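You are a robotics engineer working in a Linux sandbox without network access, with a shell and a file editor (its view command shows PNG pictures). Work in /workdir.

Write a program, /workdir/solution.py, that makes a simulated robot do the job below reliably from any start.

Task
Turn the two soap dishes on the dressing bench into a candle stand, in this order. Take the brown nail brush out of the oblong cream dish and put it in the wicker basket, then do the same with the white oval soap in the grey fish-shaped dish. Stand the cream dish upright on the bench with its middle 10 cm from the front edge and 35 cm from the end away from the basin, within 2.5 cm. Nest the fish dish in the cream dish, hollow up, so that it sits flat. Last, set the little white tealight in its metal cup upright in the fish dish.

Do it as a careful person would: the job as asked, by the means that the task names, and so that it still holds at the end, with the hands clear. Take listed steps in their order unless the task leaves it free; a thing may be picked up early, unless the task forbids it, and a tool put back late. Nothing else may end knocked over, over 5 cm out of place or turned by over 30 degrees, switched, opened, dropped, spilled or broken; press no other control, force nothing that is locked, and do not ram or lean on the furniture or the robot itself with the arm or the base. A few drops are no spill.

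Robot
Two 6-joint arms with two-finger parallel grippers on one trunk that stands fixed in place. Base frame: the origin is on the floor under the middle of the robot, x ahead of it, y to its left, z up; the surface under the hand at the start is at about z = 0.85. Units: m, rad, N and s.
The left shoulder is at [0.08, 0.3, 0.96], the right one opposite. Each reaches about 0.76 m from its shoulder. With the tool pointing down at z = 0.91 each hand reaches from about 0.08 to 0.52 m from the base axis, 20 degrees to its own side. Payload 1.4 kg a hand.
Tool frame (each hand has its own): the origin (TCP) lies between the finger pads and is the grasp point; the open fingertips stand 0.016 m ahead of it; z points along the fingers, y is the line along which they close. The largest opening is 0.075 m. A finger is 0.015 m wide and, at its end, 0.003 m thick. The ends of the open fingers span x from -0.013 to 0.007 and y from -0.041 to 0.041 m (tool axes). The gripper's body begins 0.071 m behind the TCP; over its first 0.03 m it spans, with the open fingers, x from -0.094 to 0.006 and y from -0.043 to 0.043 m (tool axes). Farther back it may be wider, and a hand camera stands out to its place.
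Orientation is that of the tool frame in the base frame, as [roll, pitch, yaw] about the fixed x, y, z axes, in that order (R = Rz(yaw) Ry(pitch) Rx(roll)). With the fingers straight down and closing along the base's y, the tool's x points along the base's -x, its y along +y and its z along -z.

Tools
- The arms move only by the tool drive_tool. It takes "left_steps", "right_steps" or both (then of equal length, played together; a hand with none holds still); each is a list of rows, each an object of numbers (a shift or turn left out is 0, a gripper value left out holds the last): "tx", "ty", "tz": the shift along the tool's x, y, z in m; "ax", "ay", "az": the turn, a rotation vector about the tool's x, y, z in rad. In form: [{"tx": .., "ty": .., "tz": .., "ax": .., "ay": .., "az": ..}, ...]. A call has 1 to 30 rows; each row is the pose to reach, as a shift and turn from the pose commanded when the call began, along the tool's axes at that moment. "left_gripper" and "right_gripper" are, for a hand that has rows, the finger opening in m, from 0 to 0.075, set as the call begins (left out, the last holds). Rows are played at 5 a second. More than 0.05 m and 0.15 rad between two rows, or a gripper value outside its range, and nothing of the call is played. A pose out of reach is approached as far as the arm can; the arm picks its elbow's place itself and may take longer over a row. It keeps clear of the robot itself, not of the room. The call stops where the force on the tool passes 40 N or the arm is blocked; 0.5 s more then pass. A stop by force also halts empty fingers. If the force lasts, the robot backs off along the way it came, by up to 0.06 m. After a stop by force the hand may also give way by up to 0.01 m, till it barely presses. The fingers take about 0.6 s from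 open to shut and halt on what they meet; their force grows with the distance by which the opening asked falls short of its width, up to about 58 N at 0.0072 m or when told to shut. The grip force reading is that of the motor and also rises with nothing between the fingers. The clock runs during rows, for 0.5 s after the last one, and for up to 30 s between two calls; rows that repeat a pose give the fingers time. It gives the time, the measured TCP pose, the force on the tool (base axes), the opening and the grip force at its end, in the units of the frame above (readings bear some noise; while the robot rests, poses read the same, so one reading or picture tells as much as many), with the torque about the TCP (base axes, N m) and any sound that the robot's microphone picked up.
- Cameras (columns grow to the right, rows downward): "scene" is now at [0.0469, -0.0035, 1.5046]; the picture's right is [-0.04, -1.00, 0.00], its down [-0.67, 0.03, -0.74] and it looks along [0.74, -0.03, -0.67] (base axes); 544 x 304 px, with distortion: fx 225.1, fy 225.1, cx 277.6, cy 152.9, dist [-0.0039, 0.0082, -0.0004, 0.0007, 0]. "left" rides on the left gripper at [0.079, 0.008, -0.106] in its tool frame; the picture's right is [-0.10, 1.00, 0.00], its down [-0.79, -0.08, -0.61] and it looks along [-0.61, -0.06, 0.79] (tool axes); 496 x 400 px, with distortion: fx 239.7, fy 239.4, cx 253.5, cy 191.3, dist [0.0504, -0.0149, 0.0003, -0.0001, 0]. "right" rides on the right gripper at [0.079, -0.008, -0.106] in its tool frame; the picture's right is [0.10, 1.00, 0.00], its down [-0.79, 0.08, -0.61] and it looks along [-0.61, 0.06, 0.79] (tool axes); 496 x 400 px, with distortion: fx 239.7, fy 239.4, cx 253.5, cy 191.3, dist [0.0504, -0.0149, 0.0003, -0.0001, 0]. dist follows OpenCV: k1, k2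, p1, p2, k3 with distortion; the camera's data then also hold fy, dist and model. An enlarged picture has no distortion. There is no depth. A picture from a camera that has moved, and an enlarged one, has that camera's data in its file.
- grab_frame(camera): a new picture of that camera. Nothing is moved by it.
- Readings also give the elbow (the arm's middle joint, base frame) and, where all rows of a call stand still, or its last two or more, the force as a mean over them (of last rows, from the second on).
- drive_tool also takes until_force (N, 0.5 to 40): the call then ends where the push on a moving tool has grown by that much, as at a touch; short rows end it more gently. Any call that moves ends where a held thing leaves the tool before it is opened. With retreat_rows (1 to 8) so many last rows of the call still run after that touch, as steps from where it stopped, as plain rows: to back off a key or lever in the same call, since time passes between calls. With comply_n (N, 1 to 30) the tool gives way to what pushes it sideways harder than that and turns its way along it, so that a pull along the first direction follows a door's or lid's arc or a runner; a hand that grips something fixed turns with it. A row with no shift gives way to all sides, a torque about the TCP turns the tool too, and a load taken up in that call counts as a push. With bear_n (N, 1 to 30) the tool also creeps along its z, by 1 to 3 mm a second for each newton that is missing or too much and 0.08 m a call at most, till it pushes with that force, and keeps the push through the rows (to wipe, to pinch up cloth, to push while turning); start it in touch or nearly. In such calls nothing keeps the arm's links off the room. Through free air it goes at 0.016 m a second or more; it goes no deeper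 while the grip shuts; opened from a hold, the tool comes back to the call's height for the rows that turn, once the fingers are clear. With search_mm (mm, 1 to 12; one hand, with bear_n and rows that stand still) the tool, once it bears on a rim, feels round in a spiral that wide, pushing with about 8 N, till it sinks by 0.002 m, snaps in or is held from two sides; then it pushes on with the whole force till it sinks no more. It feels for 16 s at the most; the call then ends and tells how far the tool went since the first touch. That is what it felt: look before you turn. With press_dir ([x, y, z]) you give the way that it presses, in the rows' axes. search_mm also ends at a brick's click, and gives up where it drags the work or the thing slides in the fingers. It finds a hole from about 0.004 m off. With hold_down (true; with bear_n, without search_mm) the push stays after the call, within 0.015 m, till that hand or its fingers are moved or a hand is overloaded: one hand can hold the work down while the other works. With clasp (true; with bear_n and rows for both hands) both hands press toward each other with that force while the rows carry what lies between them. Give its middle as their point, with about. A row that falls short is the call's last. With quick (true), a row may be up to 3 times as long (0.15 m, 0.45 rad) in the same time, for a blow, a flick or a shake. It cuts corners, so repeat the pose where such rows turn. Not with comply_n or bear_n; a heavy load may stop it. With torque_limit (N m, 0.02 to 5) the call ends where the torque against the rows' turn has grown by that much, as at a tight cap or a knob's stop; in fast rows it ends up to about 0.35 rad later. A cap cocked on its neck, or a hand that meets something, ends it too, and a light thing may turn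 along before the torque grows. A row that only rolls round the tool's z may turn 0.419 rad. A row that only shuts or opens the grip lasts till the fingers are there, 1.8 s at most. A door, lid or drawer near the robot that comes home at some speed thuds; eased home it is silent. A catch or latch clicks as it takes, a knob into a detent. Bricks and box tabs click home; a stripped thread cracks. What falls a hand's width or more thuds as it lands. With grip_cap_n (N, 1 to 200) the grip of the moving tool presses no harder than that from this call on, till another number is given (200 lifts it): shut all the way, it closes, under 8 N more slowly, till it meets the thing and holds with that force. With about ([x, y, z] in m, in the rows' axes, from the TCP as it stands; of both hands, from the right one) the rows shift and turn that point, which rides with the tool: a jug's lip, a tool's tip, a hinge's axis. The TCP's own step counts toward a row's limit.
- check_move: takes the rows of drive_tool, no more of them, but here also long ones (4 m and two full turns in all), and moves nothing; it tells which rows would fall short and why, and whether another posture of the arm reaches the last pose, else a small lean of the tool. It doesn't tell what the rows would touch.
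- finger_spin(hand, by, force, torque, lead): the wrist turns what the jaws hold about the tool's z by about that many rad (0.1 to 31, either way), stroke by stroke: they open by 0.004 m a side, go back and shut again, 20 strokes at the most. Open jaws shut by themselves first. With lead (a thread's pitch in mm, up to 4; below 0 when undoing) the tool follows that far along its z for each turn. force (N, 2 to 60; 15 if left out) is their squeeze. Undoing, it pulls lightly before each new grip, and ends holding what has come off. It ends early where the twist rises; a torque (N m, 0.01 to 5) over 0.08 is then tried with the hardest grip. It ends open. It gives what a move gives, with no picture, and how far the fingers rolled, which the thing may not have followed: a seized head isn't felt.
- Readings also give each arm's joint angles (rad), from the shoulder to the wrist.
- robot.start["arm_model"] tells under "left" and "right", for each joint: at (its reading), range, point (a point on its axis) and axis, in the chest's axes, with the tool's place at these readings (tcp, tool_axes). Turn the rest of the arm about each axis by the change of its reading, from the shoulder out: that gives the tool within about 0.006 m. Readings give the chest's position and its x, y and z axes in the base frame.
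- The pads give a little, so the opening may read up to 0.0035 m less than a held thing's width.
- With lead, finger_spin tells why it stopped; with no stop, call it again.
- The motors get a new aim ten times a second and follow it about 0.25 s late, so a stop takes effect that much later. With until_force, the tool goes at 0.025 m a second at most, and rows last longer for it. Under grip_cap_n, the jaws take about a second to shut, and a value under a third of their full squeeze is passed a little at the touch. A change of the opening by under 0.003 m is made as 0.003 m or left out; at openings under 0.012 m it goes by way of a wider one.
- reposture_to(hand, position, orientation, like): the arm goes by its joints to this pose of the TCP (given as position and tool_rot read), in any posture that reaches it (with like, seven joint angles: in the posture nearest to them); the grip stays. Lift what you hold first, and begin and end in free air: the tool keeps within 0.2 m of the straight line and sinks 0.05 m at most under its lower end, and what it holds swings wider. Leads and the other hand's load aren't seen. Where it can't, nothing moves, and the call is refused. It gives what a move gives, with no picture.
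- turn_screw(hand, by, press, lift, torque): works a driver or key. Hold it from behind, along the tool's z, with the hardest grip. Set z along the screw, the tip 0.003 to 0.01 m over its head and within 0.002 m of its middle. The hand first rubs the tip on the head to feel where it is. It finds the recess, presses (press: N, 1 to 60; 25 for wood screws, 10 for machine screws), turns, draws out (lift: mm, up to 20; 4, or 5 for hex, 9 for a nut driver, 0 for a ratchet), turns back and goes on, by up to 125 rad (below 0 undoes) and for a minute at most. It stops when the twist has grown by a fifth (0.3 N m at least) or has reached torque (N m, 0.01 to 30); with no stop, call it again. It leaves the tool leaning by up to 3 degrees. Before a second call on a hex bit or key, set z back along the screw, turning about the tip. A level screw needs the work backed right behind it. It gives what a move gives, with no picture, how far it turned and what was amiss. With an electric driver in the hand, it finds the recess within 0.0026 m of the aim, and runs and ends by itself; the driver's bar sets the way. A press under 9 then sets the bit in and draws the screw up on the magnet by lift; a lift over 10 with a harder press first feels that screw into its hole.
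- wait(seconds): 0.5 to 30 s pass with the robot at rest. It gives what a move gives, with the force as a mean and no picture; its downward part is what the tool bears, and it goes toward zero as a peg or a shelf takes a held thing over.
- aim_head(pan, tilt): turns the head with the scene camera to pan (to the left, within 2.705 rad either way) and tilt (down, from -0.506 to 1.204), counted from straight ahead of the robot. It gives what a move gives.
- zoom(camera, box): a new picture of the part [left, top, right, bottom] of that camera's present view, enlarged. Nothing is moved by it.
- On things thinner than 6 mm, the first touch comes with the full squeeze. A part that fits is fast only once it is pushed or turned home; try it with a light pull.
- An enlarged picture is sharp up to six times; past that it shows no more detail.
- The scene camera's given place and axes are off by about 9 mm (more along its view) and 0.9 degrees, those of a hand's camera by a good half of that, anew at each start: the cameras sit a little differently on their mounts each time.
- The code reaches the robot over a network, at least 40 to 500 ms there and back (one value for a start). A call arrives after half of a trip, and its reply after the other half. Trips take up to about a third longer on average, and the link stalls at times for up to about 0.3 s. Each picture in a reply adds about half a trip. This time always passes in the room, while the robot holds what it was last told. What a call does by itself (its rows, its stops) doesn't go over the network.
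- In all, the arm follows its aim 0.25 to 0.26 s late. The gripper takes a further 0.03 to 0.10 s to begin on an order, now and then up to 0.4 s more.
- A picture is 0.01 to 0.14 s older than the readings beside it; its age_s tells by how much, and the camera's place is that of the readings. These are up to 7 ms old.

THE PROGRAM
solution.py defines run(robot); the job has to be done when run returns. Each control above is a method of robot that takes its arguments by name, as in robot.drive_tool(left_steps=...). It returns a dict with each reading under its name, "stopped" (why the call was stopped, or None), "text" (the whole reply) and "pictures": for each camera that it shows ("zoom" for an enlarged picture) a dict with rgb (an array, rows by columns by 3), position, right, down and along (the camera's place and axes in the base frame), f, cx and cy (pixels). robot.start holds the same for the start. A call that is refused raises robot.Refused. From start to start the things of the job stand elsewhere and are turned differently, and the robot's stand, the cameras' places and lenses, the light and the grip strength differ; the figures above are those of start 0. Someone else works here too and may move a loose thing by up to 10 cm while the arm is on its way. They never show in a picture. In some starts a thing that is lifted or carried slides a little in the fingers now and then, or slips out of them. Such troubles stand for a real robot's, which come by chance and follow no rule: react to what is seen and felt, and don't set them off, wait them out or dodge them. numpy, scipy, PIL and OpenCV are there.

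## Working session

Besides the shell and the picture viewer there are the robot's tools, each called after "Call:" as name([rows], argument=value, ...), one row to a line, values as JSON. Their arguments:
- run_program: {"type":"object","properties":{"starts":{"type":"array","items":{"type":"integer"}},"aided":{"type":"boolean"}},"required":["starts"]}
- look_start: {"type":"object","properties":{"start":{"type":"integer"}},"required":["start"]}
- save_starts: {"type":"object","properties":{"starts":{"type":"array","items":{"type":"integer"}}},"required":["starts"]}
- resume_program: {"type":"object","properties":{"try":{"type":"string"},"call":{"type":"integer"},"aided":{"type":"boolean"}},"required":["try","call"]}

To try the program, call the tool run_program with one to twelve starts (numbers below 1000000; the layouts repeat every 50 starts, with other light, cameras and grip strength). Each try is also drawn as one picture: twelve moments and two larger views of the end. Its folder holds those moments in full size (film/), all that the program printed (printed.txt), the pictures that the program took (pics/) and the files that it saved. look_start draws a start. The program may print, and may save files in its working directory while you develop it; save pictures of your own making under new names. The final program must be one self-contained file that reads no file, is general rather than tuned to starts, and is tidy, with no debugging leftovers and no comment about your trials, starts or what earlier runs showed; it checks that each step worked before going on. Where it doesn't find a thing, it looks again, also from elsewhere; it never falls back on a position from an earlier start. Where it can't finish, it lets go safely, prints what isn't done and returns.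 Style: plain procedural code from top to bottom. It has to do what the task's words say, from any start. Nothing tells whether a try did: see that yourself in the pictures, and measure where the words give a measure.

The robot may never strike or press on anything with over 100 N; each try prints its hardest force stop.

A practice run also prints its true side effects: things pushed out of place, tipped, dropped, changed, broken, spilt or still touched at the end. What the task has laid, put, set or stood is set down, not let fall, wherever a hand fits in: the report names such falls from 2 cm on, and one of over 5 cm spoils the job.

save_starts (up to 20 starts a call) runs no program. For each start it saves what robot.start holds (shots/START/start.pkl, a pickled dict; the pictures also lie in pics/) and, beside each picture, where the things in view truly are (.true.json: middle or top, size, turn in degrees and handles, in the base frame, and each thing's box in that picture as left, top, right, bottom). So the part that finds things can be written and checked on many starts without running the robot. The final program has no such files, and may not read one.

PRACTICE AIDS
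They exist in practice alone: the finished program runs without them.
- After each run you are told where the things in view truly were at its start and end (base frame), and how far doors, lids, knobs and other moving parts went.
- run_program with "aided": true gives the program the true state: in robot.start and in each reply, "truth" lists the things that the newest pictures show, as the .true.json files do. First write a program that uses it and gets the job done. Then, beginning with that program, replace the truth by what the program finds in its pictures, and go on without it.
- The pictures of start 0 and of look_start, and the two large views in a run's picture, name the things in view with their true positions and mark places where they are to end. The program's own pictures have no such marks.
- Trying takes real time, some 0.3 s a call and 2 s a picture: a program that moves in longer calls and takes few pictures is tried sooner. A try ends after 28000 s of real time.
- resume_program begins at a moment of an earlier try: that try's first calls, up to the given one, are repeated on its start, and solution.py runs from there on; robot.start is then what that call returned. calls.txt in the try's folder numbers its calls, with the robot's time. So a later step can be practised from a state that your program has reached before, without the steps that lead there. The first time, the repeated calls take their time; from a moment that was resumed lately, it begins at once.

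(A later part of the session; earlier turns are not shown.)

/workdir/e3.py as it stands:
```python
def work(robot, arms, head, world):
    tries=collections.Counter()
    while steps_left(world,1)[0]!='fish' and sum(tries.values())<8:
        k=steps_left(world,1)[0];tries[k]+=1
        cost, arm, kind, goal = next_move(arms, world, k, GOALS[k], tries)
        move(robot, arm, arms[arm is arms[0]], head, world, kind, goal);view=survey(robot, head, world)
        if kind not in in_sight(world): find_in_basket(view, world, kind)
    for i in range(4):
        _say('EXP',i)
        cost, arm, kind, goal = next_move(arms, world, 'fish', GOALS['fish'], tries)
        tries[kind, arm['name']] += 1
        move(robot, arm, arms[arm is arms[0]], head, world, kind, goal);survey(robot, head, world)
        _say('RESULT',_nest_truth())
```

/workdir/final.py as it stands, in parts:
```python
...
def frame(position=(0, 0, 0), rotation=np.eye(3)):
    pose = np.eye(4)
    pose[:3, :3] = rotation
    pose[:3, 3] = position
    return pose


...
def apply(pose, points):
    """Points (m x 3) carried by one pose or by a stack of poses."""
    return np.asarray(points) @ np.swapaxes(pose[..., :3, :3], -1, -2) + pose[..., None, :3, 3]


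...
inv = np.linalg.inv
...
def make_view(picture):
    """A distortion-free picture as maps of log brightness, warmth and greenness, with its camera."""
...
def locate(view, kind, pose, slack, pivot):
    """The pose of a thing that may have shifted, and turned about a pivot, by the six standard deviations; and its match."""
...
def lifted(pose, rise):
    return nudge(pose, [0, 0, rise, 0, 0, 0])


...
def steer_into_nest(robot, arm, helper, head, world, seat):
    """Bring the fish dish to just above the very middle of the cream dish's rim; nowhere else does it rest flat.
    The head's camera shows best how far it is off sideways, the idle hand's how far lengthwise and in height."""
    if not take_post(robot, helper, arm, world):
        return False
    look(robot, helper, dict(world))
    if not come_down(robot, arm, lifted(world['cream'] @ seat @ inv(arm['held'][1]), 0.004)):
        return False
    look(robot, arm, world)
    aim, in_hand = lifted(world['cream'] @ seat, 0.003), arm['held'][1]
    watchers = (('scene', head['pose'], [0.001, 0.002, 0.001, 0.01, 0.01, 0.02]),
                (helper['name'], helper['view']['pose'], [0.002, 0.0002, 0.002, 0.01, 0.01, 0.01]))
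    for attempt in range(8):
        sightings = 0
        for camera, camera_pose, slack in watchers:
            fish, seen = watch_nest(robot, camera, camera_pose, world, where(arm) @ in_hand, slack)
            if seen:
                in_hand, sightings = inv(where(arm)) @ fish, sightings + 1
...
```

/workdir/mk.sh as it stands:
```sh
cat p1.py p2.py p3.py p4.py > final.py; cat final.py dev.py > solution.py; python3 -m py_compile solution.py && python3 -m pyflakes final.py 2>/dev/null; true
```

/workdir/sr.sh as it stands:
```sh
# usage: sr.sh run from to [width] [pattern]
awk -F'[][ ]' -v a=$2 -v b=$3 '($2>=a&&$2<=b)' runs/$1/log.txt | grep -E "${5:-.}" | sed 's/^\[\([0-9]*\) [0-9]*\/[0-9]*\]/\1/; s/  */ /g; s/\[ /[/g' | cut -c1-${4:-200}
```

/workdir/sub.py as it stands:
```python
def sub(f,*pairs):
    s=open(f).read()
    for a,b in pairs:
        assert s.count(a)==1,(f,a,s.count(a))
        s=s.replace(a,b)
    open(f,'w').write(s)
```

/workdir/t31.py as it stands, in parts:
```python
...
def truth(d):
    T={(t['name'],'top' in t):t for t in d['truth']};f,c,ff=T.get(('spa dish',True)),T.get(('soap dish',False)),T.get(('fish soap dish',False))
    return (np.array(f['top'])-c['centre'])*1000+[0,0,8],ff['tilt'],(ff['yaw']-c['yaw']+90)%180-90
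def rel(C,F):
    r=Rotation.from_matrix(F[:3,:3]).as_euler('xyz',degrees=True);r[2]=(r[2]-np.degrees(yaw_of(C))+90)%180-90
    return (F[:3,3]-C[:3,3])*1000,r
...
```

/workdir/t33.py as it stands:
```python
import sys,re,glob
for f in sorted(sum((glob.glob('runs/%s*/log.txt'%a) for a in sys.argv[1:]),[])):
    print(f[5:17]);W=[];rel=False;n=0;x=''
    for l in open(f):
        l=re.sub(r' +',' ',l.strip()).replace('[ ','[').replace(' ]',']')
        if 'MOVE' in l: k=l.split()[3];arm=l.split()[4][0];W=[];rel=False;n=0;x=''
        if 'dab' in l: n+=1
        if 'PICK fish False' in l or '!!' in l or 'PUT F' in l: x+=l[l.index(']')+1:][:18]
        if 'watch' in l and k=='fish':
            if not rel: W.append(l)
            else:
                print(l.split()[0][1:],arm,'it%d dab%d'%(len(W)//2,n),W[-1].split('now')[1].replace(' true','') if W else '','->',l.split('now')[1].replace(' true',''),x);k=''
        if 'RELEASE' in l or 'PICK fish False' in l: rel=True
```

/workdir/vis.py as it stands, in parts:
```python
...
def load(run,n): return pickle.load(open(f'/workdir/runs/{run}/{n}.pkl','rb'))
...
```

```bash
cd /workdir; sh sr.sh 031_start330 196 272 150 'watch|RELEASE|!!|down|PUT|look'  | sed 's/was \[[^]]*\] \[[^]]*\] now//'; echo;  sh sr.sh 031_start358 295 368 150 'watch l|RELEASE|!!|down|PUT' | sed 's/was \[[^]]*\] \[[^]]*\] now//'
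```

```text
198 down right True (484.1 77.5 900.6 y170 l145.6) miss [-0.4 -0.5 2.3 0.2 -0.7 -0.1] lag [9.6 6. 10.9] F [-0.8, -1.9, -1.2]
199 look right tcp (484.1 77.1 904.3 y169 l144.9) corr [0.4 0.1 1.4 -0.1 -0.1 0.1] bas 0.70/0 cre 0.64/0
200 watch s 0.74 0.82 True  [0.6 0.9 22.4] [0.1 -0.1 -0.1] true [1. 0. 22.] t1 y-1.0
201 watch l 0.70 0.64 True  [1.9 -0.4 22. ] [-2.1 -0.4 -0.1] true [1. 0. 22.] t1 y-1.0
212 watch s 0.75 0.76 True  [-1. 1.7 13.3] [-0.1 1.1 -0.4] true [-2. 2. 15.] t2 y-1.0
213 watch l 0.74 0.56 True  [-1.6 1.3 15.4] [-0.9 1.3 -0.5] true [-2. 1. 15.] t2 y-1.0
224 watch s 0.76 0.69 True  [-1.8 -1.2 14.1] [-0.4 1.7 0.8] true [-2. -1. 14.] t2 y0.0
225 watch l 0.71 0.62 True  [-1. -1.5 14.8] [-1.1 1.7 0.4] true [-2. -1. 14.] t2 y0.0
234 watch s 0.72 0.75 True  [-1.6 -0.6 14.3] [-0.1 1.5 -0.1] true [-1. 0. 14.] t2 y1.0
235 watch l 0.71 0.55 True  [-0.6 -1.1 15. ] [-1.2 1.6 -0.3] true [-1. 0. 14.] t2 y1.0
246 watch s 0.73 0.69 True  [-2.3 -1.6 14.1] [-0.6 2. 0.6] true [-3. -1. 14.] t3 y1.0
247 watch l 0.72 0.58 True  [-1.2 -2. 14.7] [-1.4 2.1 0.5] true [-3. -1. 14.] t3 y1.0
257 watch s 0.74 0.64 True  [-1.5 -1.6 13.8] [-0.6 1.7 0.2] true [-2. 0. 14.] t2 y1.0
258 watch l 0.55 0.21 False  [0.4 -1.5 21.5] [-0.2 1.5 -0.4] true [-2. 0. 14.] t2 y1.0
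268 watch s 0.78 0.68 True  [0.4 0.1 17.9] [-0.2 1.3 0.1] true [0. 1. 18.] t2 y2.0
269 watch l 0.54 0.29 False  [6.2 -0. 28.6] [-0.1 0.7 -0. ] true [0. 1. 18.] t2 y2.0
270 RELEASE 0.0176

299 down right True (488.3 23.2 902.8 y170 l150.3) miss [-0.6 -0.8 -1.7 -0.2 0. 0.3] lag [6.6 8.7 17.9] F [0.4, 0.3, -2.6]
302 watch l 0.71 0.53 True  [0.4 -1.8 15.7] [-2.2 0.3 -0.8] true [0. -1. 16.] t1 y0.0
312 watch l 0.69 0.51 True  [-1.9 -2.4 15.7] [-2.1 0.7 -0.4] true [-1. -2. 16.] t1 y0.0
319 watch l 0.65 0.54 True  [1.3 -1. 17.1] [-1.4 0.4 -0.5] true [1. 0. 17.] t1 y0.0
327 watch l 0.69 0.53 True  [-2.4 -2.5 15.6] [-2. 0.8 -0. ] true [-1. -2. 15.] t1 y0.0
338 watch l 0.71 0.51 True  [-1.8 -1.3 15.2] [-1.8 1.2 0.2] true [-1. 0. 15.] t1 y0.0
349 watch l 0.68 0.49 True  [-2.8 -3.1 15.8] [-2. 1.2 -0.4] true [-2. -2. 15.] t1 y-1.0
353 watch l 0.68 0.55 True  [2.6 -3.7 18.2] [-1.9 0.9 -1.5] true [1. -3. 18.] t1 y-1.0
358 watch l 0.67 0.55 True  [1.8 -3.1 18. ] [-2. 0.7 -1.1] true [0. -2. 17.] t1 y-1.0
364 RELEASE 0.0174
```

```bash
cd /workdir; python3 - <<'EOF'
from sub import sub
sub('p4.py',("inv(arm['held'][1]), 0.004)):","inv(arm['held'][1]), 0.006)):"),
("aim, in_hand = lifted(world['cream'] @ seat, 0.003), arm['held'][1]","aim, in_hand = world['cream'] @ seat @ frame((0.0004, 0, 0.003)), arm['held'][1]"))
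EOF
sh mk.sh; cat final.py dev.py e3.py > solution.py
```

```text
(no output)
```

Call:
run_program(starts=[323,330,337,358], aided=true)

```text
start 323: the program ran to its end; ended at 673 s after 320 calls; force stops 0; side effects: none; picture: runs/033_start323/film.png
truly, at the start (base frame, m): worn nail brush middle [0.41, -0.13, 0.876], turned 180.0 degrees; guest basket top [0.6, 0.01, 0.858], turned -90.0 degrees; guest soap middle [0.41, 0.15, 0.871], turned -180.0 degrees; soap dish middle [0.41, -0.13, 0.862], turned 180.0 degrees; fish soap dish middle [0.399, 0.15, 0.865], turned 180.0 degrees; soap dish top [0.41, -0.13, 0.86], turned 180.0 degrees; tealight middle [0.538, -0.18, 0.858], turned -8.0 degrees; spa dish top [0.41, 0.15, 0.854], turned 180.0 degrees; bench top left drawer middle [0.524, 0.121, 0.634], slid to 0.0 (shut 0.0, open 0.43); face cloth middle [0.739, -0.316, 0.853], its own corners [[0.897, -0.161, 0.853], [0.595, -0.158, 0.853], [0.587, -0.462, 0.853], [0.889, -0.464, 0.853]], 100% lying open; guest basket middle [0.6, 0.01, 0.9], turned -90.0 degrees; comb middle [0.69, -0.54, 0.852], turned 174.0 degrees; linen cupboard left door middle [0.334, -0.255, 0.449], turned to 0.0 degrees (shut 0.0, open 100.0); hairbrush middle [0.7, -0.641, 0.87], turned -168.0 degrees; towel warmer door middle [0.427, 0.729, 0.999], turned to 0.0 degrees (shut 0.0, open 110.0)
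truly, at the end (base frame, m): worn nail brush middle [0.591, -0.054, 0.871], turned -175.0 degrees; guest basket top [0.6, 0.01, 0.858], turned -90.0 degrees; guest soap middle [0.575, 0.066, 0.875], turned -179.0 degrees; soap dish middle [0.388, 0.006, 0.862], turned 178.0 degrees; dressing bench top top [0.69, -0.41, 0.85], turned -180.0 degrees; fish soap dish middle [0.377, 0.004, 0.88], turned 179.0 degrees; soap dish top [0.388, 0.006, 0.86], turned 178.0 degrees; tealight middle [0.538, -0.18, 0.858], turned -8.0 degrees; spa dish top [0.388, 0.004, 0.869], turned 179.0 degrees; towel warmer door middle [0.427, 0.729, 0.999], turned to 0.0 degrees (shut 0.0, open 110.0)
truly, parts that move: bench top left drawer slides from 0 (shut) to 430 (open) mm: 0 at the start, 0 to 0 on the way, 0 at the end; linen cupboard left door turns from 0 (shut) to 100 (open) degrees: 0 at the start, 0 to 0 on the way, 0 at the end; towel warmer door turns from 0 (shut) to 110 (open) degrees: 0 at the start, 0 to 0 on the way, 0 at the end; towel warmer switch turns from -7 (shut) to 7 (open) degrees: -7 at the start, -7 to -7 on the way, -7 at the end
Not done: set the tealight in the fish dish

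start 330: the program ran to its end; ended at 514 s after 269 calls; force stops 0; side effects: none; picture: runs/033_start330/film.png
truly, at the start (base frame, m): worn nail brush middle [0.51, -0.03, 0.876], turned 180.0 degrees; guest basket top [0.716, 0.123, 0.858], turned -94.0 degrees; guest soap middle [0.51, 0.25, 0.871], turned -180.0 degrees; soap dish middle [0.51, -0.03, 0.862], turned 180.0 degrees; dressing bench top top [0.79, -0.31, 0.85], turned -180.0 degrees; fish soap dish middle [0.499, 0.25, 0.865], turned 180.0 degrees; soap dish top [0.51, -0.03, 0.86], turned 180.0 degrees; tealight middle [0.484, -0.172, 0.858], turned 168.0 degrees; spa dish top [0.51, 0.25, 0.854], turned 180.0 degrees; bench top left drawer middle [0.624, 0.221, 0.634], slid to 0.0 (shut 0.0, open 0.43); guest basket middle [0.716, 0.123, 0.9], turned -94.0 degrees; comb middle [0.79, -0.44, 0.852], turned 174.0 degrees; hairbrush middle [0.8, -0.541, 0.87], turned -168.0 degrees; face cloth middle [0.839, -0.216, 0.853], its own corners [[0.997, -0.061, 0.853], [0.695, -0.058, 0.853], [0.687, -0.362, 0.853], [0.989, -0.364, 0.853]], 100% lying open
truly, at the end (base frame, m): worn nail brush middle [0.702, 0.153, 0.871], turned 172.0 degrees; guest basket top [0.716, 0.123, 0.858], turned -94.0 degrees; guest soap middle [0.733, 0.078, 0.875], turned 112.0 degrees; soap dish middle [0.495, 0.107, 0.862], turned -178.0 degrees; dressing bench top top [0.79, -0.31, 0.85], turned -180.0 degrees; fish soap dish middle [0.485, 0.102, 0.878], turned -167.0 degrees; soap dish top [0.495, 0.107, 0.86], turned -178.0 degrees; tealight middle [0.484, -0.172, 0.858], turned 168.0 degrees; spa dish top [0.496, 0.103, 0.867], turned -167.0 degrees; towel warmer switch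 middle [0.528, 0.68, 0.834], turned to -7.0 degrees (shut -7.0, open 7.0)
truly, parts that move: bench top left drawer slides from 0 (shut) to 430 (open) mm: 0 at the start, 0 to 0 on the way, 0 at the end; towel warmer switch turns from -7 (shut) to 7 (open) degrees: -7 at the start, -7 to -7 on the way, -7 at the end; towel warmer door turns from 0 (shut) to 110 (open) degrees: 0 at the start, 0 to 0 on the way, 0 at the end
Not done: nest the fish dish flat in the cream dish
Not done: set the tealight in the fish dish

start 337: the program ran to its end; ended at 631 s after 295 calls; force stops 0; side effects: none; picture: runs/033_start337/film.png
truly, at the start (base frame, m): worn nail brush middle [0.46, -0.08, 0.876], turned 180.0 degrees; guest basket top [0.681, 0.065, 0.858], turned 98.0 degrees; guest soap middle [0.46, 0.2, 0.871], turned -180.0 degrees; soap dish middle [0.46, -0.08, 0.862], turned 180.0 degrees; dressing bench top top [0.74, -0.36, 0.85], turned -180.0 degrees; fish soap dish middle [0.449, 0.2, 0.865], turned 180.0 degrees; soap dish top [0.46, -0.08, 0.86], turned 180.0 degrees; tealight middle [0.496, -0.304, 0.858], turned 155.0 degrees; spa dish top [0.46, 0.2, 0.854], turned 180.0 degrees; bench top left drawer middle [0.574, 0.171, 0.634], slid to 0.0 (shut 0.0, open 0.43); guest basket middle [0.681, 0.065, 0.9], turned 98.0 degrees; comb middle [0.74, -0.49, 0.852], turned 174.0 degrees; face cloth middle [0.789, -0.266, 0.853], its own corners [[0.947, -0.111, 0.853], [0.645, -0.108, 0.853], [0.637, -0.412, 0.853], [0.939, -0.414, 0.853]], 100% lying open; hairbrush middle [0.75, -0.591, 0.87], turned -168.0 degrees; linen cupboard left door middle [0.384, -0.205, 0.449], turned to 0.0 degrees (shut 0.0, open 100.0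)
truly, at the end (base frame, m): worn nail brush middle [0.653, 0.127, 0.871], turned -172.0 degrees; guest basket top [0.681, 0.065, 0.858], turned 98.0 degrees; guest soap middle [0.736, 0.058, 0.875], turned 116.0 degrees; soap dish middle [0.451, 0.065, 0.862], turned 180.0 degrees; dressing bench top top [0.74, -0.36, 0.85], turned -180.0 degrees; fish soap dish middle [0.436, 0.066, 0.878], turned 179.0 degrees; soap dish top [0.451, 0.065, 0.86], turned 180.0 degrees; tealight middle [0.496, -0.304, 0.858], turned 155.0 degrees; spa dish top [0.446, 0.066, 0.867], turned 179.0 degrees; towel warmer switch middle [0.478, 0.63, 0.834], turned to -7.0 degrees (shut -7.0, open 7.0); towel warmer door middle [0.477, 0.779, 0.999], turned to 0.0 degrees (shut 0.0, open 110.0)
truly, parts that move: bench top left drawer slides from 0 (shut) to 430 (open) mm: 0 at the start, 0 to 0 on the way, 0 at the end; linen cupboard left door turns from 0 (shut) to 100 (open) degrees: 0 at the start, 0 to 0 on the way, 0 at the end; towel warmer door turns from 0 (shut) to 110 (open) degrees: 0 at the start, 0 to 0 on the way, 0 at the end; towel warmer switch turns from -7 (shut) to 7 (open) degrees: -7 at the start, -7 to -7 on the way, -7 at the end
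Not done: nest the fish dish flat in the cream dish
Not done: set the tealight in the fish dish

start 358: the program ran to its end; ended at 619 s after 343 calls; force stops 0; side effects: none; picture: runs/033_start358/film.png
truly, at the start (base frame, m): worn nail brush middle [0.51, -0.08, 0.876], turned 180.0 degrees; guest basket top [0.7, 0.06, 0.858], turned -90.0 degrees; guest soap middle [0.51, 0.2, 0.871], turned -180.0 degrees; soap dish middle [0.51, -0.08, 0.862], turned 180.0 degrees; dressing bench top top [0.79, -0.36, 0.85], turned -180.0 degrees; fish soap dish middle [0.499, 0.2, 0.865], turned 180.0 degrees; soap dish top [0.51, -0.08, 0.86], turned 180.0 degrees; tealight middle [0.528, -0.283, 0.858], turned 124.0 degrees; spa dish top [0.51, 0.2, 0.854], turned 180.0 degrees; bench top left drawer middle [0.624, 0.171, 0.634], slid to 0.0 (shut 0.0, open 0.43); guest basket middle [0.7, 0.06, 0.9], turned -90.0 degrees; comb middle [0.79, -0.49, 0.852], turned 174.0 degrees; face cloth middle [0.839, -0.266, 0.853], its own corners [[0.997, -0.111, 0.853], [0.695, -0.108, 0.853], [0.687, -0.412, 0.853], [0.989, -0.414, 0.853]], 100% lying open; linen cupboard left door middle [0.434, -0.205, 0.449], turned to 0.0 degrees (shut 0.0, open 100.0)
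truly, at the end (base frame, m): worn nail brush middle [0.686, 0.11, 0.871], turned -179.0 degrees; guest basket top [0.7, 0.06, 0.858], turned -90.0 degrees; guest soap middle [0.741, 0.018, 0.875], turned 117.0 degrees; soap dish middle [0.498, 0.059, 0.862], turned 179.0 degrees; dressing bench top top [0.79, -0.36, 0.85], turned -180.0 degrees; fish soap dish middle [0.487, 0.061, 0.88], turned 180.0 degrees; soap dish top [0.498, 0.059, 0.86], turned 179.0 degrees; tealight middle [0.528, -0.283, 0.858], turned 124.0 degrees; spa dish top [0.498, 0.061, 0.869], turned 180.0 degrees
truly, parts that move: bench top left drawer slides from 0 (shut) to 430 (open) mm: 0 at the start, 0 to 0 on the way, 0 at the end; linen cupboard left door turns from 0 (shut) to 100 (open) degrees: 0 at the start, 0 to 0 on the way, 0 at the end; towel warmer switch turns from -7 (shut) to 7 (open) degrees: -7 at the start, -7 to -7 on the way, -7 at the end; towel warmer door turns from 0 (shut) to 110 (open) degrees: 0 at the start, 0 to 0 on the way, 0 at the end
Not done: set the tealight in the fish dish
```

```bash
cd /workdir; python3 t33.py 033
```

```text
033_start323
167 l it5 dab9  [0.4 -1.6 16.3] [1.6 -1.1 0.8] [0. -3. 18.] t1 y0.0 ->  [-0.9 -2.8 14.5] [-1.3 0.5 -0.5] [1. -2. 15.] t1 y0.0 
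222 r it5 dab2  [0.6 0.1 16.3] [-1.3 0.2 -0.6] [0. 1. 16.] t1 y0.0 ->  [2.6 0.2 13.8] [0.3 -2.8 -1.3] [5. 1. 13.] t5 y0.0 
274 r it3 dab2  [0.7 1.3 16.4] [-1.1 0.3 -0.5] [0. 2. 16.] t0 y0.0 ->  [4.8 0.7 13.7] [0.3 -3.3 -0.5] [6. 1. 13.] t6 y0.0 
320 l it2 dab1  [0.4 -0.6 16.1] [1. -0.1 1.3] [0. -2. 17.] t0 y1.0 ->  [-1.4 -2.3 14.3] [-0.7 1.2 -0.1] [0. -2. 15.] t0 y1.0 
033_start330
197 l it6 dab3  [0.6 1.2 15.9] [0.5 0. -0.3] [0. 0. 16.] t1 y0.0 ->  [0.2 1.1 14.5] [0.1 -0.4 -0.6] [0. 0. 15.] t1 y0.0 
225 r it0 dab0  ->  [-1.4 -12.5 13.8] [-2.4 1. 4.] [0. -22. 18.] t19 y0.0  !! drive_tool sto PUT FAILED 0.0
246 r it0 dab0  ->  [-0.9 -9. 14.3] [-1.4 -0.6 5.7] [-1. -18. 17.] t18 y2.0  PICK fish False 0
269 l it0 dab0  ->  [1. -3.7 11.7] [-5.6 -0.4 10.3] [1. -4. 13.] t8 y11.0  PICK fish False 0
033_start337
160 l it6 dab0  [0.3 1.8 16.7] [0.8 -0.2 -2.] [0. 1. 17.] t0 y-2.0 ->  [-0.6 1.2 14.4] [0.2 0.8 -2.6] [0. 1. 15.] t0 y-2.0 
198 r it1 dab0  [0.4 -1.1 18.7] [-1.4 -0.2 -0.4] [0. -1. 19.] t1 y-1.0 ->  [3.5 -0.8 13.2] [0.4 -3.3 -1.3] [5. 0. 13.] t5 y-1.0 
244 l it3 dab1  [0.6 -0.8 16.5] [0.4 -0.1 -0.1] [0. -1. 17.] t0 y1.0 ->  [-0.3 -0.9 14.6] [0.1 0.5 -0.] [0. -1. 15.] t0 y1.0 
295 r it2 dab3  [0.3 1.6 19.4] [-0.4 -1.3 -0.5] [-1. 1. 19.] t1 y0.0 ->  [-5.1 1.4 12.4] [-0. 5.1 -1.5] [-5. 1. 13.] t5 y-1.0 
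033_start358
162 l it5 dab0  [0.2 -1.3 19.7] [-0.1 -0.4 -1.1] [0. -1. 20.] t1 y-1.0 ->  [-0.3 -1.1 14.1] [2.8 0.8 -1.2] [0. -1. 15.] t3 y-1.0 
214 r it3 dab3  [0.2 -0.1 15.8] [-1.4 0.6 0.7] [0. 1. 16.] t1 y1.0 ->  [-0.7 0.7 14.6] [0.8 0.9 -0.1] [0. 1. 15.] t0 y1.0 
287 l it6 dab5  [0.3 0.8 17.] [0. 0.6 -0.8] [0. 0. 17.] t1 y0.0 ->  [-0.5 0.9 14.5] [-0. 0.5 -0.7] [0. 0. 15.] t1 y0.0 
343 r it4 dab3  [0.7 1.3 19.4] [-1.1 -0.5 0.2] [0. 2. 19.] t0 y1.0 ->  [-0.3 1.7 14.4] [0.8 0.4 -0.5] [0. 2. 15.] t0 y1.0 
```

```bash
cd /workdir; sh sr.sh 033_start330 197 269 220 | grep -v '^[0-9]* bru' | head -50
```

```text
197 watch s 0.78 0.90 True was [-1. 1.2 14. ] [0. 0. -0.7] now [0.2 1.1 14.5] [0.1 -0.4 -0.6] true [0. 0. 15.] t1 y0.0
197 survey bas(705.6 137.1 850.0 y86) tea(472.7 -156.8 850.0 y0) ben(388.0 471.0 850.0 y-0) bru(695.7 165.2 859.5 y-4) soa(724.2 86.5 858.0 y-88) cre(485.9 120.6 850.0 y1) fis(486.2 121.7 864.5 y0 l0.4)
197 cre [0.497, 0.108, 0.862] y-179.0 t0 | fis [0.486, 0.108, 0.88] y-179.0 t1 | bru [0.702, 0.153, 0.871] y172.0 t0 | soa [0.733, 0.078, 0.875] y112.0 t0 | tea [0.484, -0.172, 0.858] y168.0 t0
197 RESULT true [0. 0. 15.] t1 y0.0
197 EXP 1
197 MOVE fish right cream [0.0, 0.0] 0.78
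200 look right tcp (432.6 59.1 977.8 y147 l150.0) corr [-0.8 0.9 3.4 -1.1 -0.7 -0.1] bas 0.71/1 tea 0.93/1 ben 0.76/0 cre 0.80/1 fis 0.77/0
204 look right tcp (477.8 67.3 929.2 y171 l146.8) corr [0.6 1.3 0.8 0.2 -0.3 0. ] bas 0.74/0 cre 0.71/0 fis 0.76/0
210 down right True (482.6 76.5 898.1 y172 l146.6) miss [-0.7 0.4 -0.3 -0.3 0. 0. ] lag [6.9 -0.5 6.8] F [6.9, 4.5, 0.4]
211 shut 0.0036 32.8
211 PICK fish True 0.0036
213 look right tcp (477.5 71.8 907.2 y173 l149.0) corr [0.1 0.2 0.3 -0.2 0.2 -0. ] bas 0.71/1 cre 0.54/1
213 held 0.75 [-1.4 0.6 -2.4 -1.8 -0.8 1.1] (480.6 115.3 875.0 y1 l0.7) fish true [0.481, 0.103, 0.89] yaw -179.0 tilt 1 foot 0.873
214 !! drive_tool stopped in row 5 (right hand): the held thing left the tool; the commanded pose is now the measured one []
214 PUT FAILED 0.0
215 RELEASE 0.014
225 watch s 0.52 0.89 True was [-2.5 -10.6 14. ] [0. 0. 2.7] now [-1.4 -12.5 13.8] [-2.4 1. 4. ] true [0. -22. 18.] t19 y0.0
225 survey bas(705.6 137.1 850.0 y86) tea(472.7 -156.8 850.0 y0) ben(388.0 471.0 850.0 y-0) bru(695.7 165.2 859.5 y-4) soa(724.2 86.5 858.0 y-88) cre(484.1 120.6 850.0 y2) fis(482.7 108.1 863.8 y6 l2.6)
225 cre [0.495, 0.107, 0.862] y-179.0 t0 | fis [0.484, 0.089, 0.882] y-179.0 t19 | bru [0.702, 0.153, 0.871] y172.0 t0 | soa [0.733, 0.078, 0.875] y112.0 t0 | tea [0.484, -0.172, 0.858] y168.0 t0
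225 RESULT true [0. -22. 18.] t19 y0.0
225 EXP 2
225 MOVE fish right cream [0.0, 0.0] 0.91
228 look right tcp (469.5 106.1 989.4 y147 l138.3) corr [-0.9 -1.4 0.3 -0.3 -0. 0.1] bas 0.76/1 ben 0.18/0 cre 0.75/1 fis 0.51/1
232 find fish False 0.36 
232 look right tcp (482.2 57.3 930.9 y175 l147.2) corr [-0.1 2.3 0.5 0.4 -0.3 0. ] bas 0.73/1 cre 0.35/0 fis 0.32/0
234 down right True (482.3 64.9 899.1 y175 l147.7) miss [0.6 -0.3 0.4 0. -0.3 0.3] lag [-1.2 1.2 -8.5] F [1.0, 0.3, 1.8]
235 shut 0.0058 32.5
235 PICK fish False 0.0058
236 RELEASE 0.0198
246 watch s 0.54 0.88 True was [-3. -8.9 14. ] [0. 0. 3.5] now [-0.9 -9. 14.3] [-1.4 -0.6 5.7] true [-1. -18. 17.] t18 y2.0
246 survey bas(705.6 137.1 850.0 y86) tea(472.7 -156.8 850.0 y0) ben(388.0 471.0 850.0 y-0) bru(695.7 165.2 859.5 y-4) soa(724.2 86.5 858.0 y-88) cre(484.3 120.6 850.0 y2) fis(483.4 111.6 864.3 y8 l1.5)
246 cre [0.495, 0.107, 0.862] y-179.0 t0 | fis [0.483, 0.092, 0.881] y-177.0 t18 | bru [0.702, 0.153, 0.871] y172.0 t0 | soa [0.733, 0.078, 0.875] y112.0 t0 | tea [0.484, -0.172, 0.858] y168.0 t0
246 RESULT true [-1. -18. 17.] t18 y2.0
246 EXP 3
246 MOVE fish left cream [0.0, 0.0] 0.96
248 look left tcp (443.6 59.2 978.9 y-165 l156.9) corr [-0.5 -0.8 1. -0.2 -0.2 -0.1] bas 0.72/0 tea 0.94/1 cre 0.71/0 fis 0.49/1
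252 look left tcp (480.7 60.7 927.6 y174 l138.9) corr [-1.4 1.5 -0.1 -0.3 0.1 0. ] bas 0.74/0 cre 0.21/0 fis 0.32/0
258 down left True (482.6 68.1 898.0 y173 l137.9) miss [0.3 0.1 1.8 -0.1 -0.4 -0.1] lag [2.7 -0.3 7.3] F [4.8, -4.8, 1.1]
259 shut 0.0065 49.7
259 PICK fish False 0.0065
260 RELEASE 0.0202
269 watch s 0.74 0.79 True was [-3. -0.9 14. ] [0. 0. 10.9] now [1. -3.7 11.7] [-5.6 -0.4 10.3] true [1. -4. 13.] t8 y11.0
269 survey bas(705.7 137.1 850.0 y86) tea(472.7 -156.8 850.0 y0) ben(388.0 471.0 850.0 y-0) bru(695.7 165.2 859.5 y-4) soa(724.2 86.5 858.0 y-88) cre(484.3 120.3 850.0 y2) fis(485.3 116.6 861.7 y13 l5.6)
269 cre [0.495, 0.107, 0.862] y-178.0 t0 | fis [0.485, 0.102, 0.878] y-167.0 t8 | bru [0.702, 0.153, 0.871] y172.0 t0 | soa [0.733, 0.078, 0.875] y112.0 t0 | tea [0.484, -0.172, 0.858] y168.0 t0
269 RESULT true [1. -4. 13.] t8 y11.0
269 end 854s real cpu 76 MB 210
```

```bash
cd /workdir; for f in runs/0[23]*/log.txt; do n=$(grep -c 'PICK [a-z]* True' $f); s=$(grep -B12 'left the tool' $f | grep -E 'PICK|left the tool' | sed 's/^\[\([0-9]*\)[^]]*\]/\1/; s/!! drive_tool stopped in//; s/: the held.*//' | tr '\n' ' '); echo "${f:5:12} picks $n  $s"; done; grep -h 'shut' runs/033_start330/log.txt runs/031_start323/log.txt | cut -c1-50 | paste - - -
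```

```text
020_start0/l picks 6  
021_start101 picks 6  114 PICK fish True 0.0034 117  row 6 (left hand) 
021_start105 picks 4  
021_start108 picks 13  
021_start112 picks 5  
022_start122 picks 6  
022_start137 picks 12  
022_start155 picks 9  51 PICK soap True 0.0452 54  row 18 (left hand) 74 PICK cream True 0.0034 77  row 11 (right hand) 
022_start158 picks 3  
024_start137 picks 7  
025_start155 picks 0  
026_start302 picks 5  
026_start309 picks 5  
026_start316 picks 5  
026_start323 picks 6  
027_start330 picks 9  87 PICK cream True 0.0036 90  row 5 (left hand) 
027_start337 picks 7  
027_start344 picks 7  21 PICK brush True 0.0355 24  row 6 (left hand) 110 PICK cream True 0.0034 113  row 5 (right hand) 
027_start351 picks 5  
027_start358 picks 5  
027_start365 picks 5  
027_start372 picks 5  
027_start379 picks 6  
028_start309 picks 10  
028_start323 picks 12  86 PICK cream True 0.0034 89  row 10 (right hand) 
028_start379 picks 11  
029_start323 picks 7  195 PICK fish True 0.0034 198  row 4 (left hand) 
029_start330 picks 7  118 PICK fish True 0.0036 121  row 4 (left hand) 
029_start337 picks 7  
029_start358 picks 7  
030_start358 picks 0  
031_start323 picks 7  158  row 4 (left hand) 
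031_start330 picks 8  92 PICK cream True 0.0036 95  row 7 (left hand) 
031_start337 picks 7  
031_start358 picks 6  
032_start337 picks 0  
033_start323 picks 7  
033_start330 picks 6  18 PICK brush True 0.0353 21  row 6 (left hand) 46  row 1 (left hand) 211 PICK fish True 0.0036 214  row 5 (right hand) 
033_start337 picks 7  
033_start358 picks 7  
[18 43/73] shut 0.0353 25.8	[46 97/157] shut 0.0432 31.3	[77 162/252] shut 0.0454 32.1
[114 234/363] shut 0.0036 33.1	[143 289/456] shut 0.0036 32.7	[211 402/657] shut 0.0036 32.8
[235 452/748] shut 0.0058 32.5	[259 499/829] shut 0.0065 49.7	[18 43/90] shut 0.0355 25.8
[48 108/221] shut 0.0451 31.9	[78 172/346] shut 0.0034 32.7	[104 233/453] shut 0.0034 33.0
[182 393/790] shut 0.0034 33.1	[278 585/1194] shut 0.0034 32.5	[364 754/1536] shut 0.0034 32.6
```

```bash
cd /workdir; ls runs/033_start330/pics | sed -n '1,400p' | grep -E '^2(0[0-9]|1[0-9]|2[0-9])' | tr '\n' ' '; cat lib.py
```

```text
201_zoom.json 201_zoom.png 202_zoom.json 202_zoom.png 206_zoom.json 206_zoom.png 207_zoom.json 207_zoom.png 212_zoom.json 212_zoom.png 213_zoom.json 213_zoom.png 215_zoom.json 215_zoom.png 216_zoom.json 216_zoom.png 227_zoom.json 227_zoom.png 228_zoom.json 228_zoom.png 229_zoom.json 229_zoom.png import sys,pickle,json,time,glob
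exec(open('/workdir/final.py').read())
import types;P=types.SimpleNamespace(**globals())
from dbg import truthposes,draw
from vis import mont
np.set_printoptions(linewidth=220,suppress=True,precision=3)
def LV(run,n):
    d=pickle.load(open(glob.glob(f'/workdir/runs/{run}*/v{n:03d}_*.pkl')[0],'rb'));T=d['pose']
    v=make_view(dict(rgb=d['rgb'],f=d['f'],cx=d['centre'][0],cy=d['centre'][1],right=T[:3,0],down=T[:3,1],along=T[:3,2],position=T[:3,3]))
    return v,d
def crop(v,p,h,s):
    u=project(v,[p])[0];im=cv2.getRectSubPix(v['rgb'],(2*h,2*h),(float(u[0]),float(u[1])))
    return cv2.resize(im,None,fx=s,fy=s,interpolation=cv2.INTER_CUBIC)
```

```bash
cd /workdir; for a in "337 115 150" "358 115 150" "323 185 210"; do set -- $a; sh sr.sh 033_start$1 $2 $3 160 'watch|dab|sidle|RELEASE|!!|down|PUT' | sed 's/ True//; s/true/T/' | sed 's/was \(\[[^]]*\]\) \[[^]]*\] now/\1/'; echo; done
```

```text
115 down left (434.9 98.9 903.4 y180 l158.3) miss [1.1 0.6 1.7 0.3 -0.2 0.1] lag [-0.8 -5.1 -0.5] F [-0.1, 0.9, -0.2]
117 watch s 0.77 0.72 [1.3 2. 22.5] [-0.7 -0.5 21.4] [0.8 -0.3 -0.3] T [0. -2. 20.] t0 y-2.0
118 watch r 0.71 0.68 [-0.7 -0.5 21.4] [-0.5 -0.2 19.4] [1.4 -0.1 -0.1] T [0. -2. 20.] t0 y-2.0
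123 sidle 0.9
124 watch s 0.75 0.81 [0.6 2.1 17.4] [-0.1 0. 17.5] [1.2 -0.1 -1.3] T [0. -1. 19.] t0 y-2.0
125 watch r 0.72 0.70 [-0.1 0. 17.5] [-0.6 0.1 18.4] [1.2 -0.2 -0.8] T [0. -1. 19.] t0 y-2.0
126 sidle 1.0
127 watch s 0.77 0.83 [0.7 2.9 17.8] [0.6 2. 18.1] [1.1 0. -2.1] T [1. 1. 18.] t0 y-2.0
128 watch r 0.69 0.71 [0.6 2. 18.1] [1.1 2. 17.9] [0.9 -0.5 -2. ] T [1. 1. 18.] t0 y-2.0
133 sidle -0.5
134 watch s 0.76 0.78 [0.5 1.4 17.8] [0.3 2.5 18. ] [1. 0.2 -1.3] T [1. 2. 18.] t0 y-2.0
135 watch r 0.71 0.70 [0.3 2.5 18. ] [0.9 2.5 17.4] [0.9 -0.1 -1.2] T [1. 2. 18.] t0 y-2.0
138 sidle -0.3
139 watch s 0.77 0.81 [0.4 1.8 17.2] [0.4 2.1 17.6] [0.9 0.1 -1.7] T [1. 2. 18.] t0 y-2.0
140 watch r 0.69 0.67 [0.4 2.1 17.6] [0.9 2.3 17.3] [0.9 -0.3 -1.6] T [1. 2. 18.] t0 y-2.0
144 sidle -0.4
145 watch s 0.75 0.83 [0.5 2.3 16.4] [-0.1 1.8 16.5] [0.9 0.3 -2.2] T [0. 1. 17.] t0 y-2.0
146 watch r 0.70 0.71 [-0.1 1.8 16.5] [0.3 1.8 16.7] [0.8 -0.2 -2. ] T [0. 1. 17.] t0 y-2.0
147 RELEASE 0.0175

122 down left (489.7 106.3 901.7 y-175 l155.6) miss [0.4 0.1 0.6 -0.2 -0.1 -0. ] lag [1.7 -5.1 10.4] F [4.4, -0.8, -1.6]
124 watch s 0.72 0.72 [1.3 0.7 22.2] [-0.1 -1. 21.1] [0.7 0.2 0.9] T [0. -2. 20.] t0 y-1.0
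125 watch r 0.71 0.66 [-0.1 -1. 21.1] [0.7 -1.2 19.2] [0.2 0. 1.1] T [0. -2. 20.] t0 y-1.0
130 sidle -0.3
131 watch s 0.73 0.77 [0.4 0.5 18.9] [-0. -0.9 18.8] [0.1 0.7 0.9] T [-1. -1. 20.] t1 y0.0
132 watch r 0.71 0.66 [-0. -0.9 18.8] [-0.4 -0.9 18.9] [-0. 0.3 1.2] T [-1. -1. 20.] t1 y0.0
136 sidle 0.8
137 watch s 0.73 0.81 [0.4 0.2 19.3] [0.7 0.3 19.8] [0.1 0.5 -0.3] T [1. 1. 20.] t1 y0.0
138 watch r 0.70 0.70 [0.7 0.3 19.8] [0.9 0.3 19.5] [-0.2 -0. 0.2] T [1. 1. 20.] t1 y0.0
140 sidle -0.5
141 watch s 0.75 0.82 [0.3 -0.3 19.6] [0.6 0.1 20. ] [0. 0.5 -0.8] T [1. 1. 20.] t1 y0.0
142 watch r 0.69 0.68 [0.6 0.1 20. ] [1.4 0.1 19.7] [-0.2 -0.3 -1. ] T [1. 1. 20.] t1 y0.0
146 sidle -1.0
147 watch s 0.72 0.86 [0.3 -2.2 19.8] [0.1 -1.4 19.8] [0.1 0.3 -1. ] T [0. -1. 20.] t1 y0.0
148 watch r 0.70 0.68 [0.1 -1.4 19.8] [0.2 -1.3 19.7] [-0.1 -0.4 -1.1] T [0. -1. 20.] t1 y-1.0
149 RELEASE 0.0174

187 down right (391.3 -51.2 906.3 y175 l161.2) miss [0.7 -0.8 -0.1 0.1 0. -0.2] lag [0.1 4.1 2.4] F [0.3, 0.5, 0.1]
189 watch s 0.76 0.79 [1.5 -2.2 20.6] [0.6 -0.9 20.3] [-0.3 0.4 -1.1] T [1. -1. 20.] t1 y-1.0
190 watch l 0.69 0.66 [0.6 -0.9 20.3] [1.5 -1.9 19.9] [-2. -0.2 -1.3] T [1. -1. 20.] t1 y-1.0
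191 dab [1.1 -0.9 0.8 -1.7 0.1 -1.3]
192 dab [-0.2 -0.1 -0.4 -1.3 0.4 -0.7]
193 sidle 0.2
194 watch s 0.74 0.78 [0.5 -0.3 17.5] [-0.8 0.8 17.3] [-0.8 0.8 -0.5] T [-1. 1. 18.] t1 y0.0
195 watch l 0.70 0.67 [-0.8 0.8 17.3] [-0.2 0.4 17.4] [-1.5 0.3 -0.8] T [-1. 1. 18.] t1 y0.0
199 sidle 0.6
200 watch s 0.74 0.77 [0.4 0.1 16.7] [-0.2 0.3 16.7] [-0.9 0.9 -0.6] T [0. 1. 17.] t1 y0.0
201 watch l 0.72 0.66 [-0.2 0.3 16.7] [0.7 -0.1 16.8] [-1.5 0.3 -1.1] T [0. 1. 17.] t1 y0.0
203 sidle -0.3
204 watch s 0.74 0.79 [0.4 -0. 16.3] [-0.3 0.4 16.2] [-0.7 0.9 -0.5] T [0. 1. 16.] t1 y0.0
205 watch l 0.71 0.67 [-0.3 0.4 16.2] [0.8 -0. 16.2] [-1.4 0.2 -0.8] T [0. 1. 16.] t1 y0.0
206 sidle -0.4
207 watch s 0.73 0.79 [0.4 0.4 16.1] [-0.2 0.5 16.1] [-0.7 0.9 -0.4] T [0. 1. 16.] t1 y0.0
208 watch l 0.71 0.67 [-0.2 0.5 16.1] [0.6 0.1 16.3] [-1.3 0.2 -0.6] T [0. 1. 16.] t1 y0.0
209 RELEASE 0.0175
```

```bash
cd /workdir; export OMP_NUM_THREADS=1 OPENBLAS_NUM_THREADS=1; cat t31.py | head -20; cat > t34.py <<'EOF'
exec(open('t31.py').read().split('ims=[]')[0])
ims=[]
for run,n in (('033_start330',225),('033_start330',246),('033_start330',269),('031_start330',499),('031_start330',396),('033_start330',197),('033_start337',295)):
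    d=pickle.load(open('runs/%s/v%03d_nest.pkl'%(run,n),'rb'));T=d['pose']
    v=make_view(dict(rgb=d['rgb'],f=d['f'],cx=d['centre'][0],cy=d['centre'][1],right=T[:3,0],down=T[:3,1],along=T[:3,2],position=T[:3,3]))
    C=d['world']['cream'];F=d['fish0'];print(run,n,truth(d))
    for slack in ([0.004, 0.004, 0.001, 0.03, 0.1, 0.05],[0.008,0.008,0.003,0.2,0.1,0.1],[0.008,0.008,0.002,0.3,0.2,0.15]):
        t=time.time();F2,m=locate(v,'fish',F,np.array(slack),apply(F,[[0,0,0.029]])[0]);print('   %.2f'%m,*rel(C,F2),'%.1fs'%(time.time()-t))
    ims.append(v['rgb'])
cv2.imwrite('o.png',np.concatenate([np.concatenate(ims[:2],1),np.concatenate(ims[2:4],1)])[...,::-1])
EOF
python3 t34.py
```

```text
from lib import *
import re
np.set_printoptions(precision=1)
def truth(d):
    T={(t['name'],'top' in t):t for t in d['truth']};f,c,ff=T.get(('spa dish',True)),T.get(('soap dish',False)),T.get(('fish soap dish',False))
    return (np.array(f['top'])-c['centre'])*1000+[0,0,8],ff['tilt'],(ff['yaw']-c['yaw']+90)%180-90
def rel(C,F):
    r=Rotation.from_matrix(F[:3,:3]).as_euler('xyz',degrees=True);r[2]=(r[2]-np.degrees(yaw_of(C))+90)%180-90
    return (F[:3,3]-C[:3,3])*1000,r
ims=[]
for f in sorted(glob.glob('runs/%s*/v*_nest.pkl'%sys.argv[1])):
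    run=f.split('/')[1];n=int(f.split('/')[2][1:4]);v,d=LV(run,n)
    if v['pose'][2,3]>1.3: continue
    v['free'][:len(v['free'])//2]=1;C=d['world']['cream'];F=d['fish0']
    out=[]
    for mode in (0,1):
        if mode==0:
            (_,c),[(m,_)],_=fit(blanked(v,[('fish',F)]),[('cream',C,sliding('cream',0.003))]);cam=C@inv(c)@v['pose']
        else:
            (cam,_),[(m,_)],_=fit(blanked(v,[('fish',F)]),[('cream',C,sliding('cream',0.003))],np.diag(np.repeat([0.002,0.004],3)**2));
033_start330 225 (array([  0., -22.,  18.]), 19, 0.0)
   0.52 [ -1.4 -12.5  13.8] [-2.4  1.   4. ] 0.3s
   0.64 [ 13.3 -17.3  -3.3] [-15.2  -1.2  -0.1] 0.4s
   0.62 [ 14.8 -16.8  -5.3] [-14.7  -1.6  -0.2] 0.4s
033_start330 246 (array([ -1., -18.,  17.]), 18, 2.0)
   0.54 [-0.9 -9.  14.3] [-1.4 -0.6  5.7] 0.3s
   0.65 [  8.  -14.6   1.7] [-13.9   0.1   1.9] 0.4s
   0.63 [  9.8 -13.9  -0.7] [-13.7  -0.2   1.9] 0.4s
033_start330 269 (array([ 1., -4., 13.]), 8, 11.0)
   0.74 [ 1.  -3.7 11.7] [-5.6 -0.4 10.3] 0.4s
   0.76 [ 0.2 -4.4 13.1] [-6.6 -0.5 10.4] 0.4s
   0.76 [ 0.9 -4.2 12.2] [-6.5 -0.6 10.4] 0.4s
031_start330 499 (array([ 0.,  8., 15.]), 13, 0.0)
   0.57 [ 0.4  4.1 12. ] [ 6.1  0.7 -1.3] 0.4s
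   0.71 [3.1 8.8 9.6] [11.3 -0.2  0.1] 0.4s
   0.68 [4.8 9.1 7.4] [10.9 -0.6  0. ] 0.4s
031_start330 396 (array([-3.,  3., 14.]), 9, -1.0)
   0.72 [-1.9  3.3 11.1] [5.9 3.  1. ] 0.3s
   0.81 [-2.5  4.6 12.8] [ 8.7  2.8 -0. ] 0.4s
   0.76 [-1.2  4.7 10.9] [8.3 2.6 0. ] 0.4s
033_start330 197 (array([ 0.,  0., 15.]), 1, 0.0)
   0.78 [ 0.2  1.1 14.5] [ 0.1 -0.4 -0.6] 0.4s
   0.79 [-1.3  0.6 16.4] [-0.  -0.1 -0.6] 0.4s
   0.78 [-0.6  0.8 15.6] [ 0.  -0.3 -0.6] 0.4s
033_start337 295 (array([-5.,  1., 13.]), 5, -1.0)
   0.80 [-5.1  1.4 12.4] [-0.   5.1 -1.5] 0.3s
   0.83 [-7.   1.3 15. ] [ 0.   5.5 -1.5] 0.4s
   0.82 [-6.2  1.4 13.9] [ 0.1  5.3 -1.5] 0.4s
```

View /workdir/o.png

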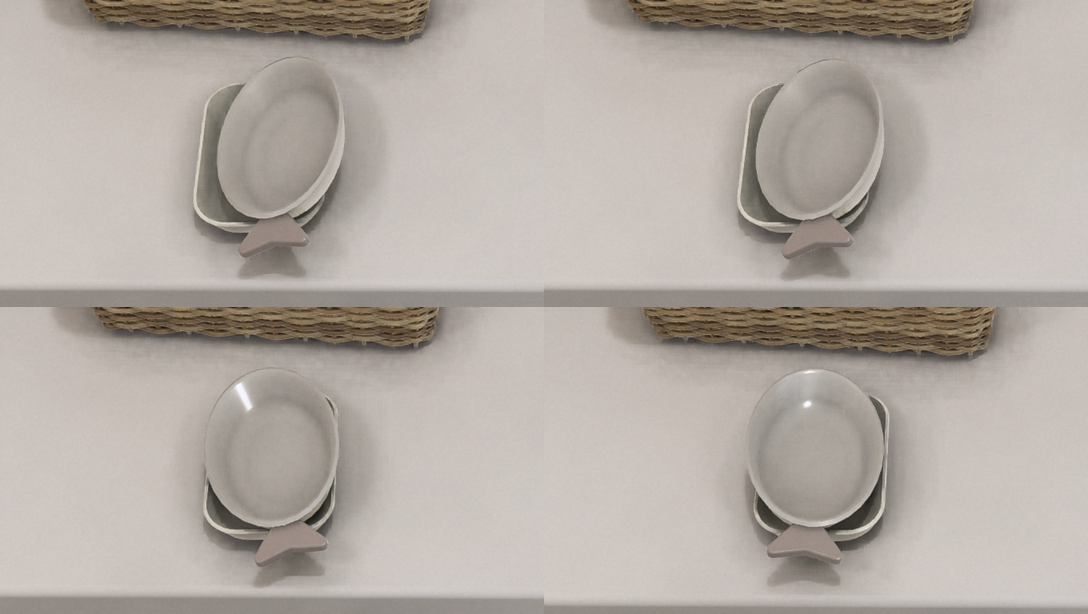

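```bash
cd /workdir; export OMP_NUM_THREADS=1 OPENBLAS_NUM_THREADS=1; python3 - <<'EOF'
s=open('t34.py').read()
s=s.replace("([0.004, 0.004, 0.001, 0.03, 0.1, 0.05],[0.008,0.008,0.003,0.2,0.1,0.1],[0.008,0.008,0.002,0.3,0.2,0.15])","([0.008,0.008,0.0002,0.2,0.15,0.1],[0.008,0.008,0.0005,0.2,0.15,0.1],[0.006,0.008,0.001,0.2,0.15,0.1])").replace("apply(F,[[0,0,0.029]])[0])","apply(F,[[0,0,0.0]])[0])")
open('t34.py','w').write(s)
EOF
python3 t34.py
```

```text
033_start330 225 (array([  0., -22.,  18.]), 19, 0.0)
   0.54 [  0.6 -14.9  10.8] [-6.   1.   2.7] 0.4s
   0.56 [  3.1 -15.4   9.9] [-6.4 -1.5  1.2] 0.4s
   0.52 [ -0.1 -14.6  11.1] [-5.4  0.4  1.9] 0.4s
033_start330 246 (array([ -1., -18.,  17.]), 18, 2.0)
   0.61 [ 11.5 -13.3  -2.9] [-13.2  -0.4   1.8] 0.4s
   0.62 [ 11.4 -13.3  -2.8] [-13.3  -0.4   1.9] 0.4s
   0.62 [ 11.1 -13.6  -2.3] [-13.5  -0.4   1.9] 0.4s
033_start330 269 (array([ 1., -4., 13.]), 8, 11.0)
   0.74 [ 1.9 -3.8 10.7] [-6.2 -0.7 10.4] 0.4s
   0.74 [ 1.8 -3.8 10.9] [-6.2 -0.6 10.4] 0.4s
   0.75 [ 1.6 -3.9 11.2] [-6.2 -0.6 10.4] 0.4s
031_start330 499 (array([ 0.,  8., 15.]), 13, 0.0)
   0.67 [4.8 8.5 5.3] [10.4  0.6 -0.8] 0.4s
   0.66 [4.3 8.2 5.8] [10.   0.7 -0.5] 0.4s
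   0.67 [6.5 9.3 5.3] [10.8 -0.9 -0. ] 0.4s
031_start330 396 (array([-3.,  3., 14.]), 9, -1.0)
   0.75 [0.  4.6 8.8] [ 7.6  2.7 -0.1] 0.4s
   0.75 [0.  4.6 8.8] [ 7.7  2.7 -0.1] 0.4s
   0.75 [-0.8  4.6  9.5] [ 7.8  3.  -0.1] 0.4s
033_start330 197 (array([ 0.,  0., 15.]), 1, 0.0)
   0.77 [ 0.6  1.2 14. ] [ 0.1 -0.5 -0.6] 0.4s
   0.77 [ 0.5  1.2 14.1] [ 0.1 -0.4 -0.6] 0.4s
   0.78 [ 0.2  1.1 14.5] [ 0.1 -0.4 -0.6] 0.4s
033_start337 295 (array([-5.,  1., 13.]), 5, -1.0)
   0.79 [-4.9  1.3 11.9] [-0.3  5.1 -1.5] 0.4s
   0.80 [-4.9  1.4 12.1] [-0.   5.1 -1.4] 0.4s
   0.80 [-5.2  1.4 12.4] [-0.1  5.2 -1.5] 0.4s
```

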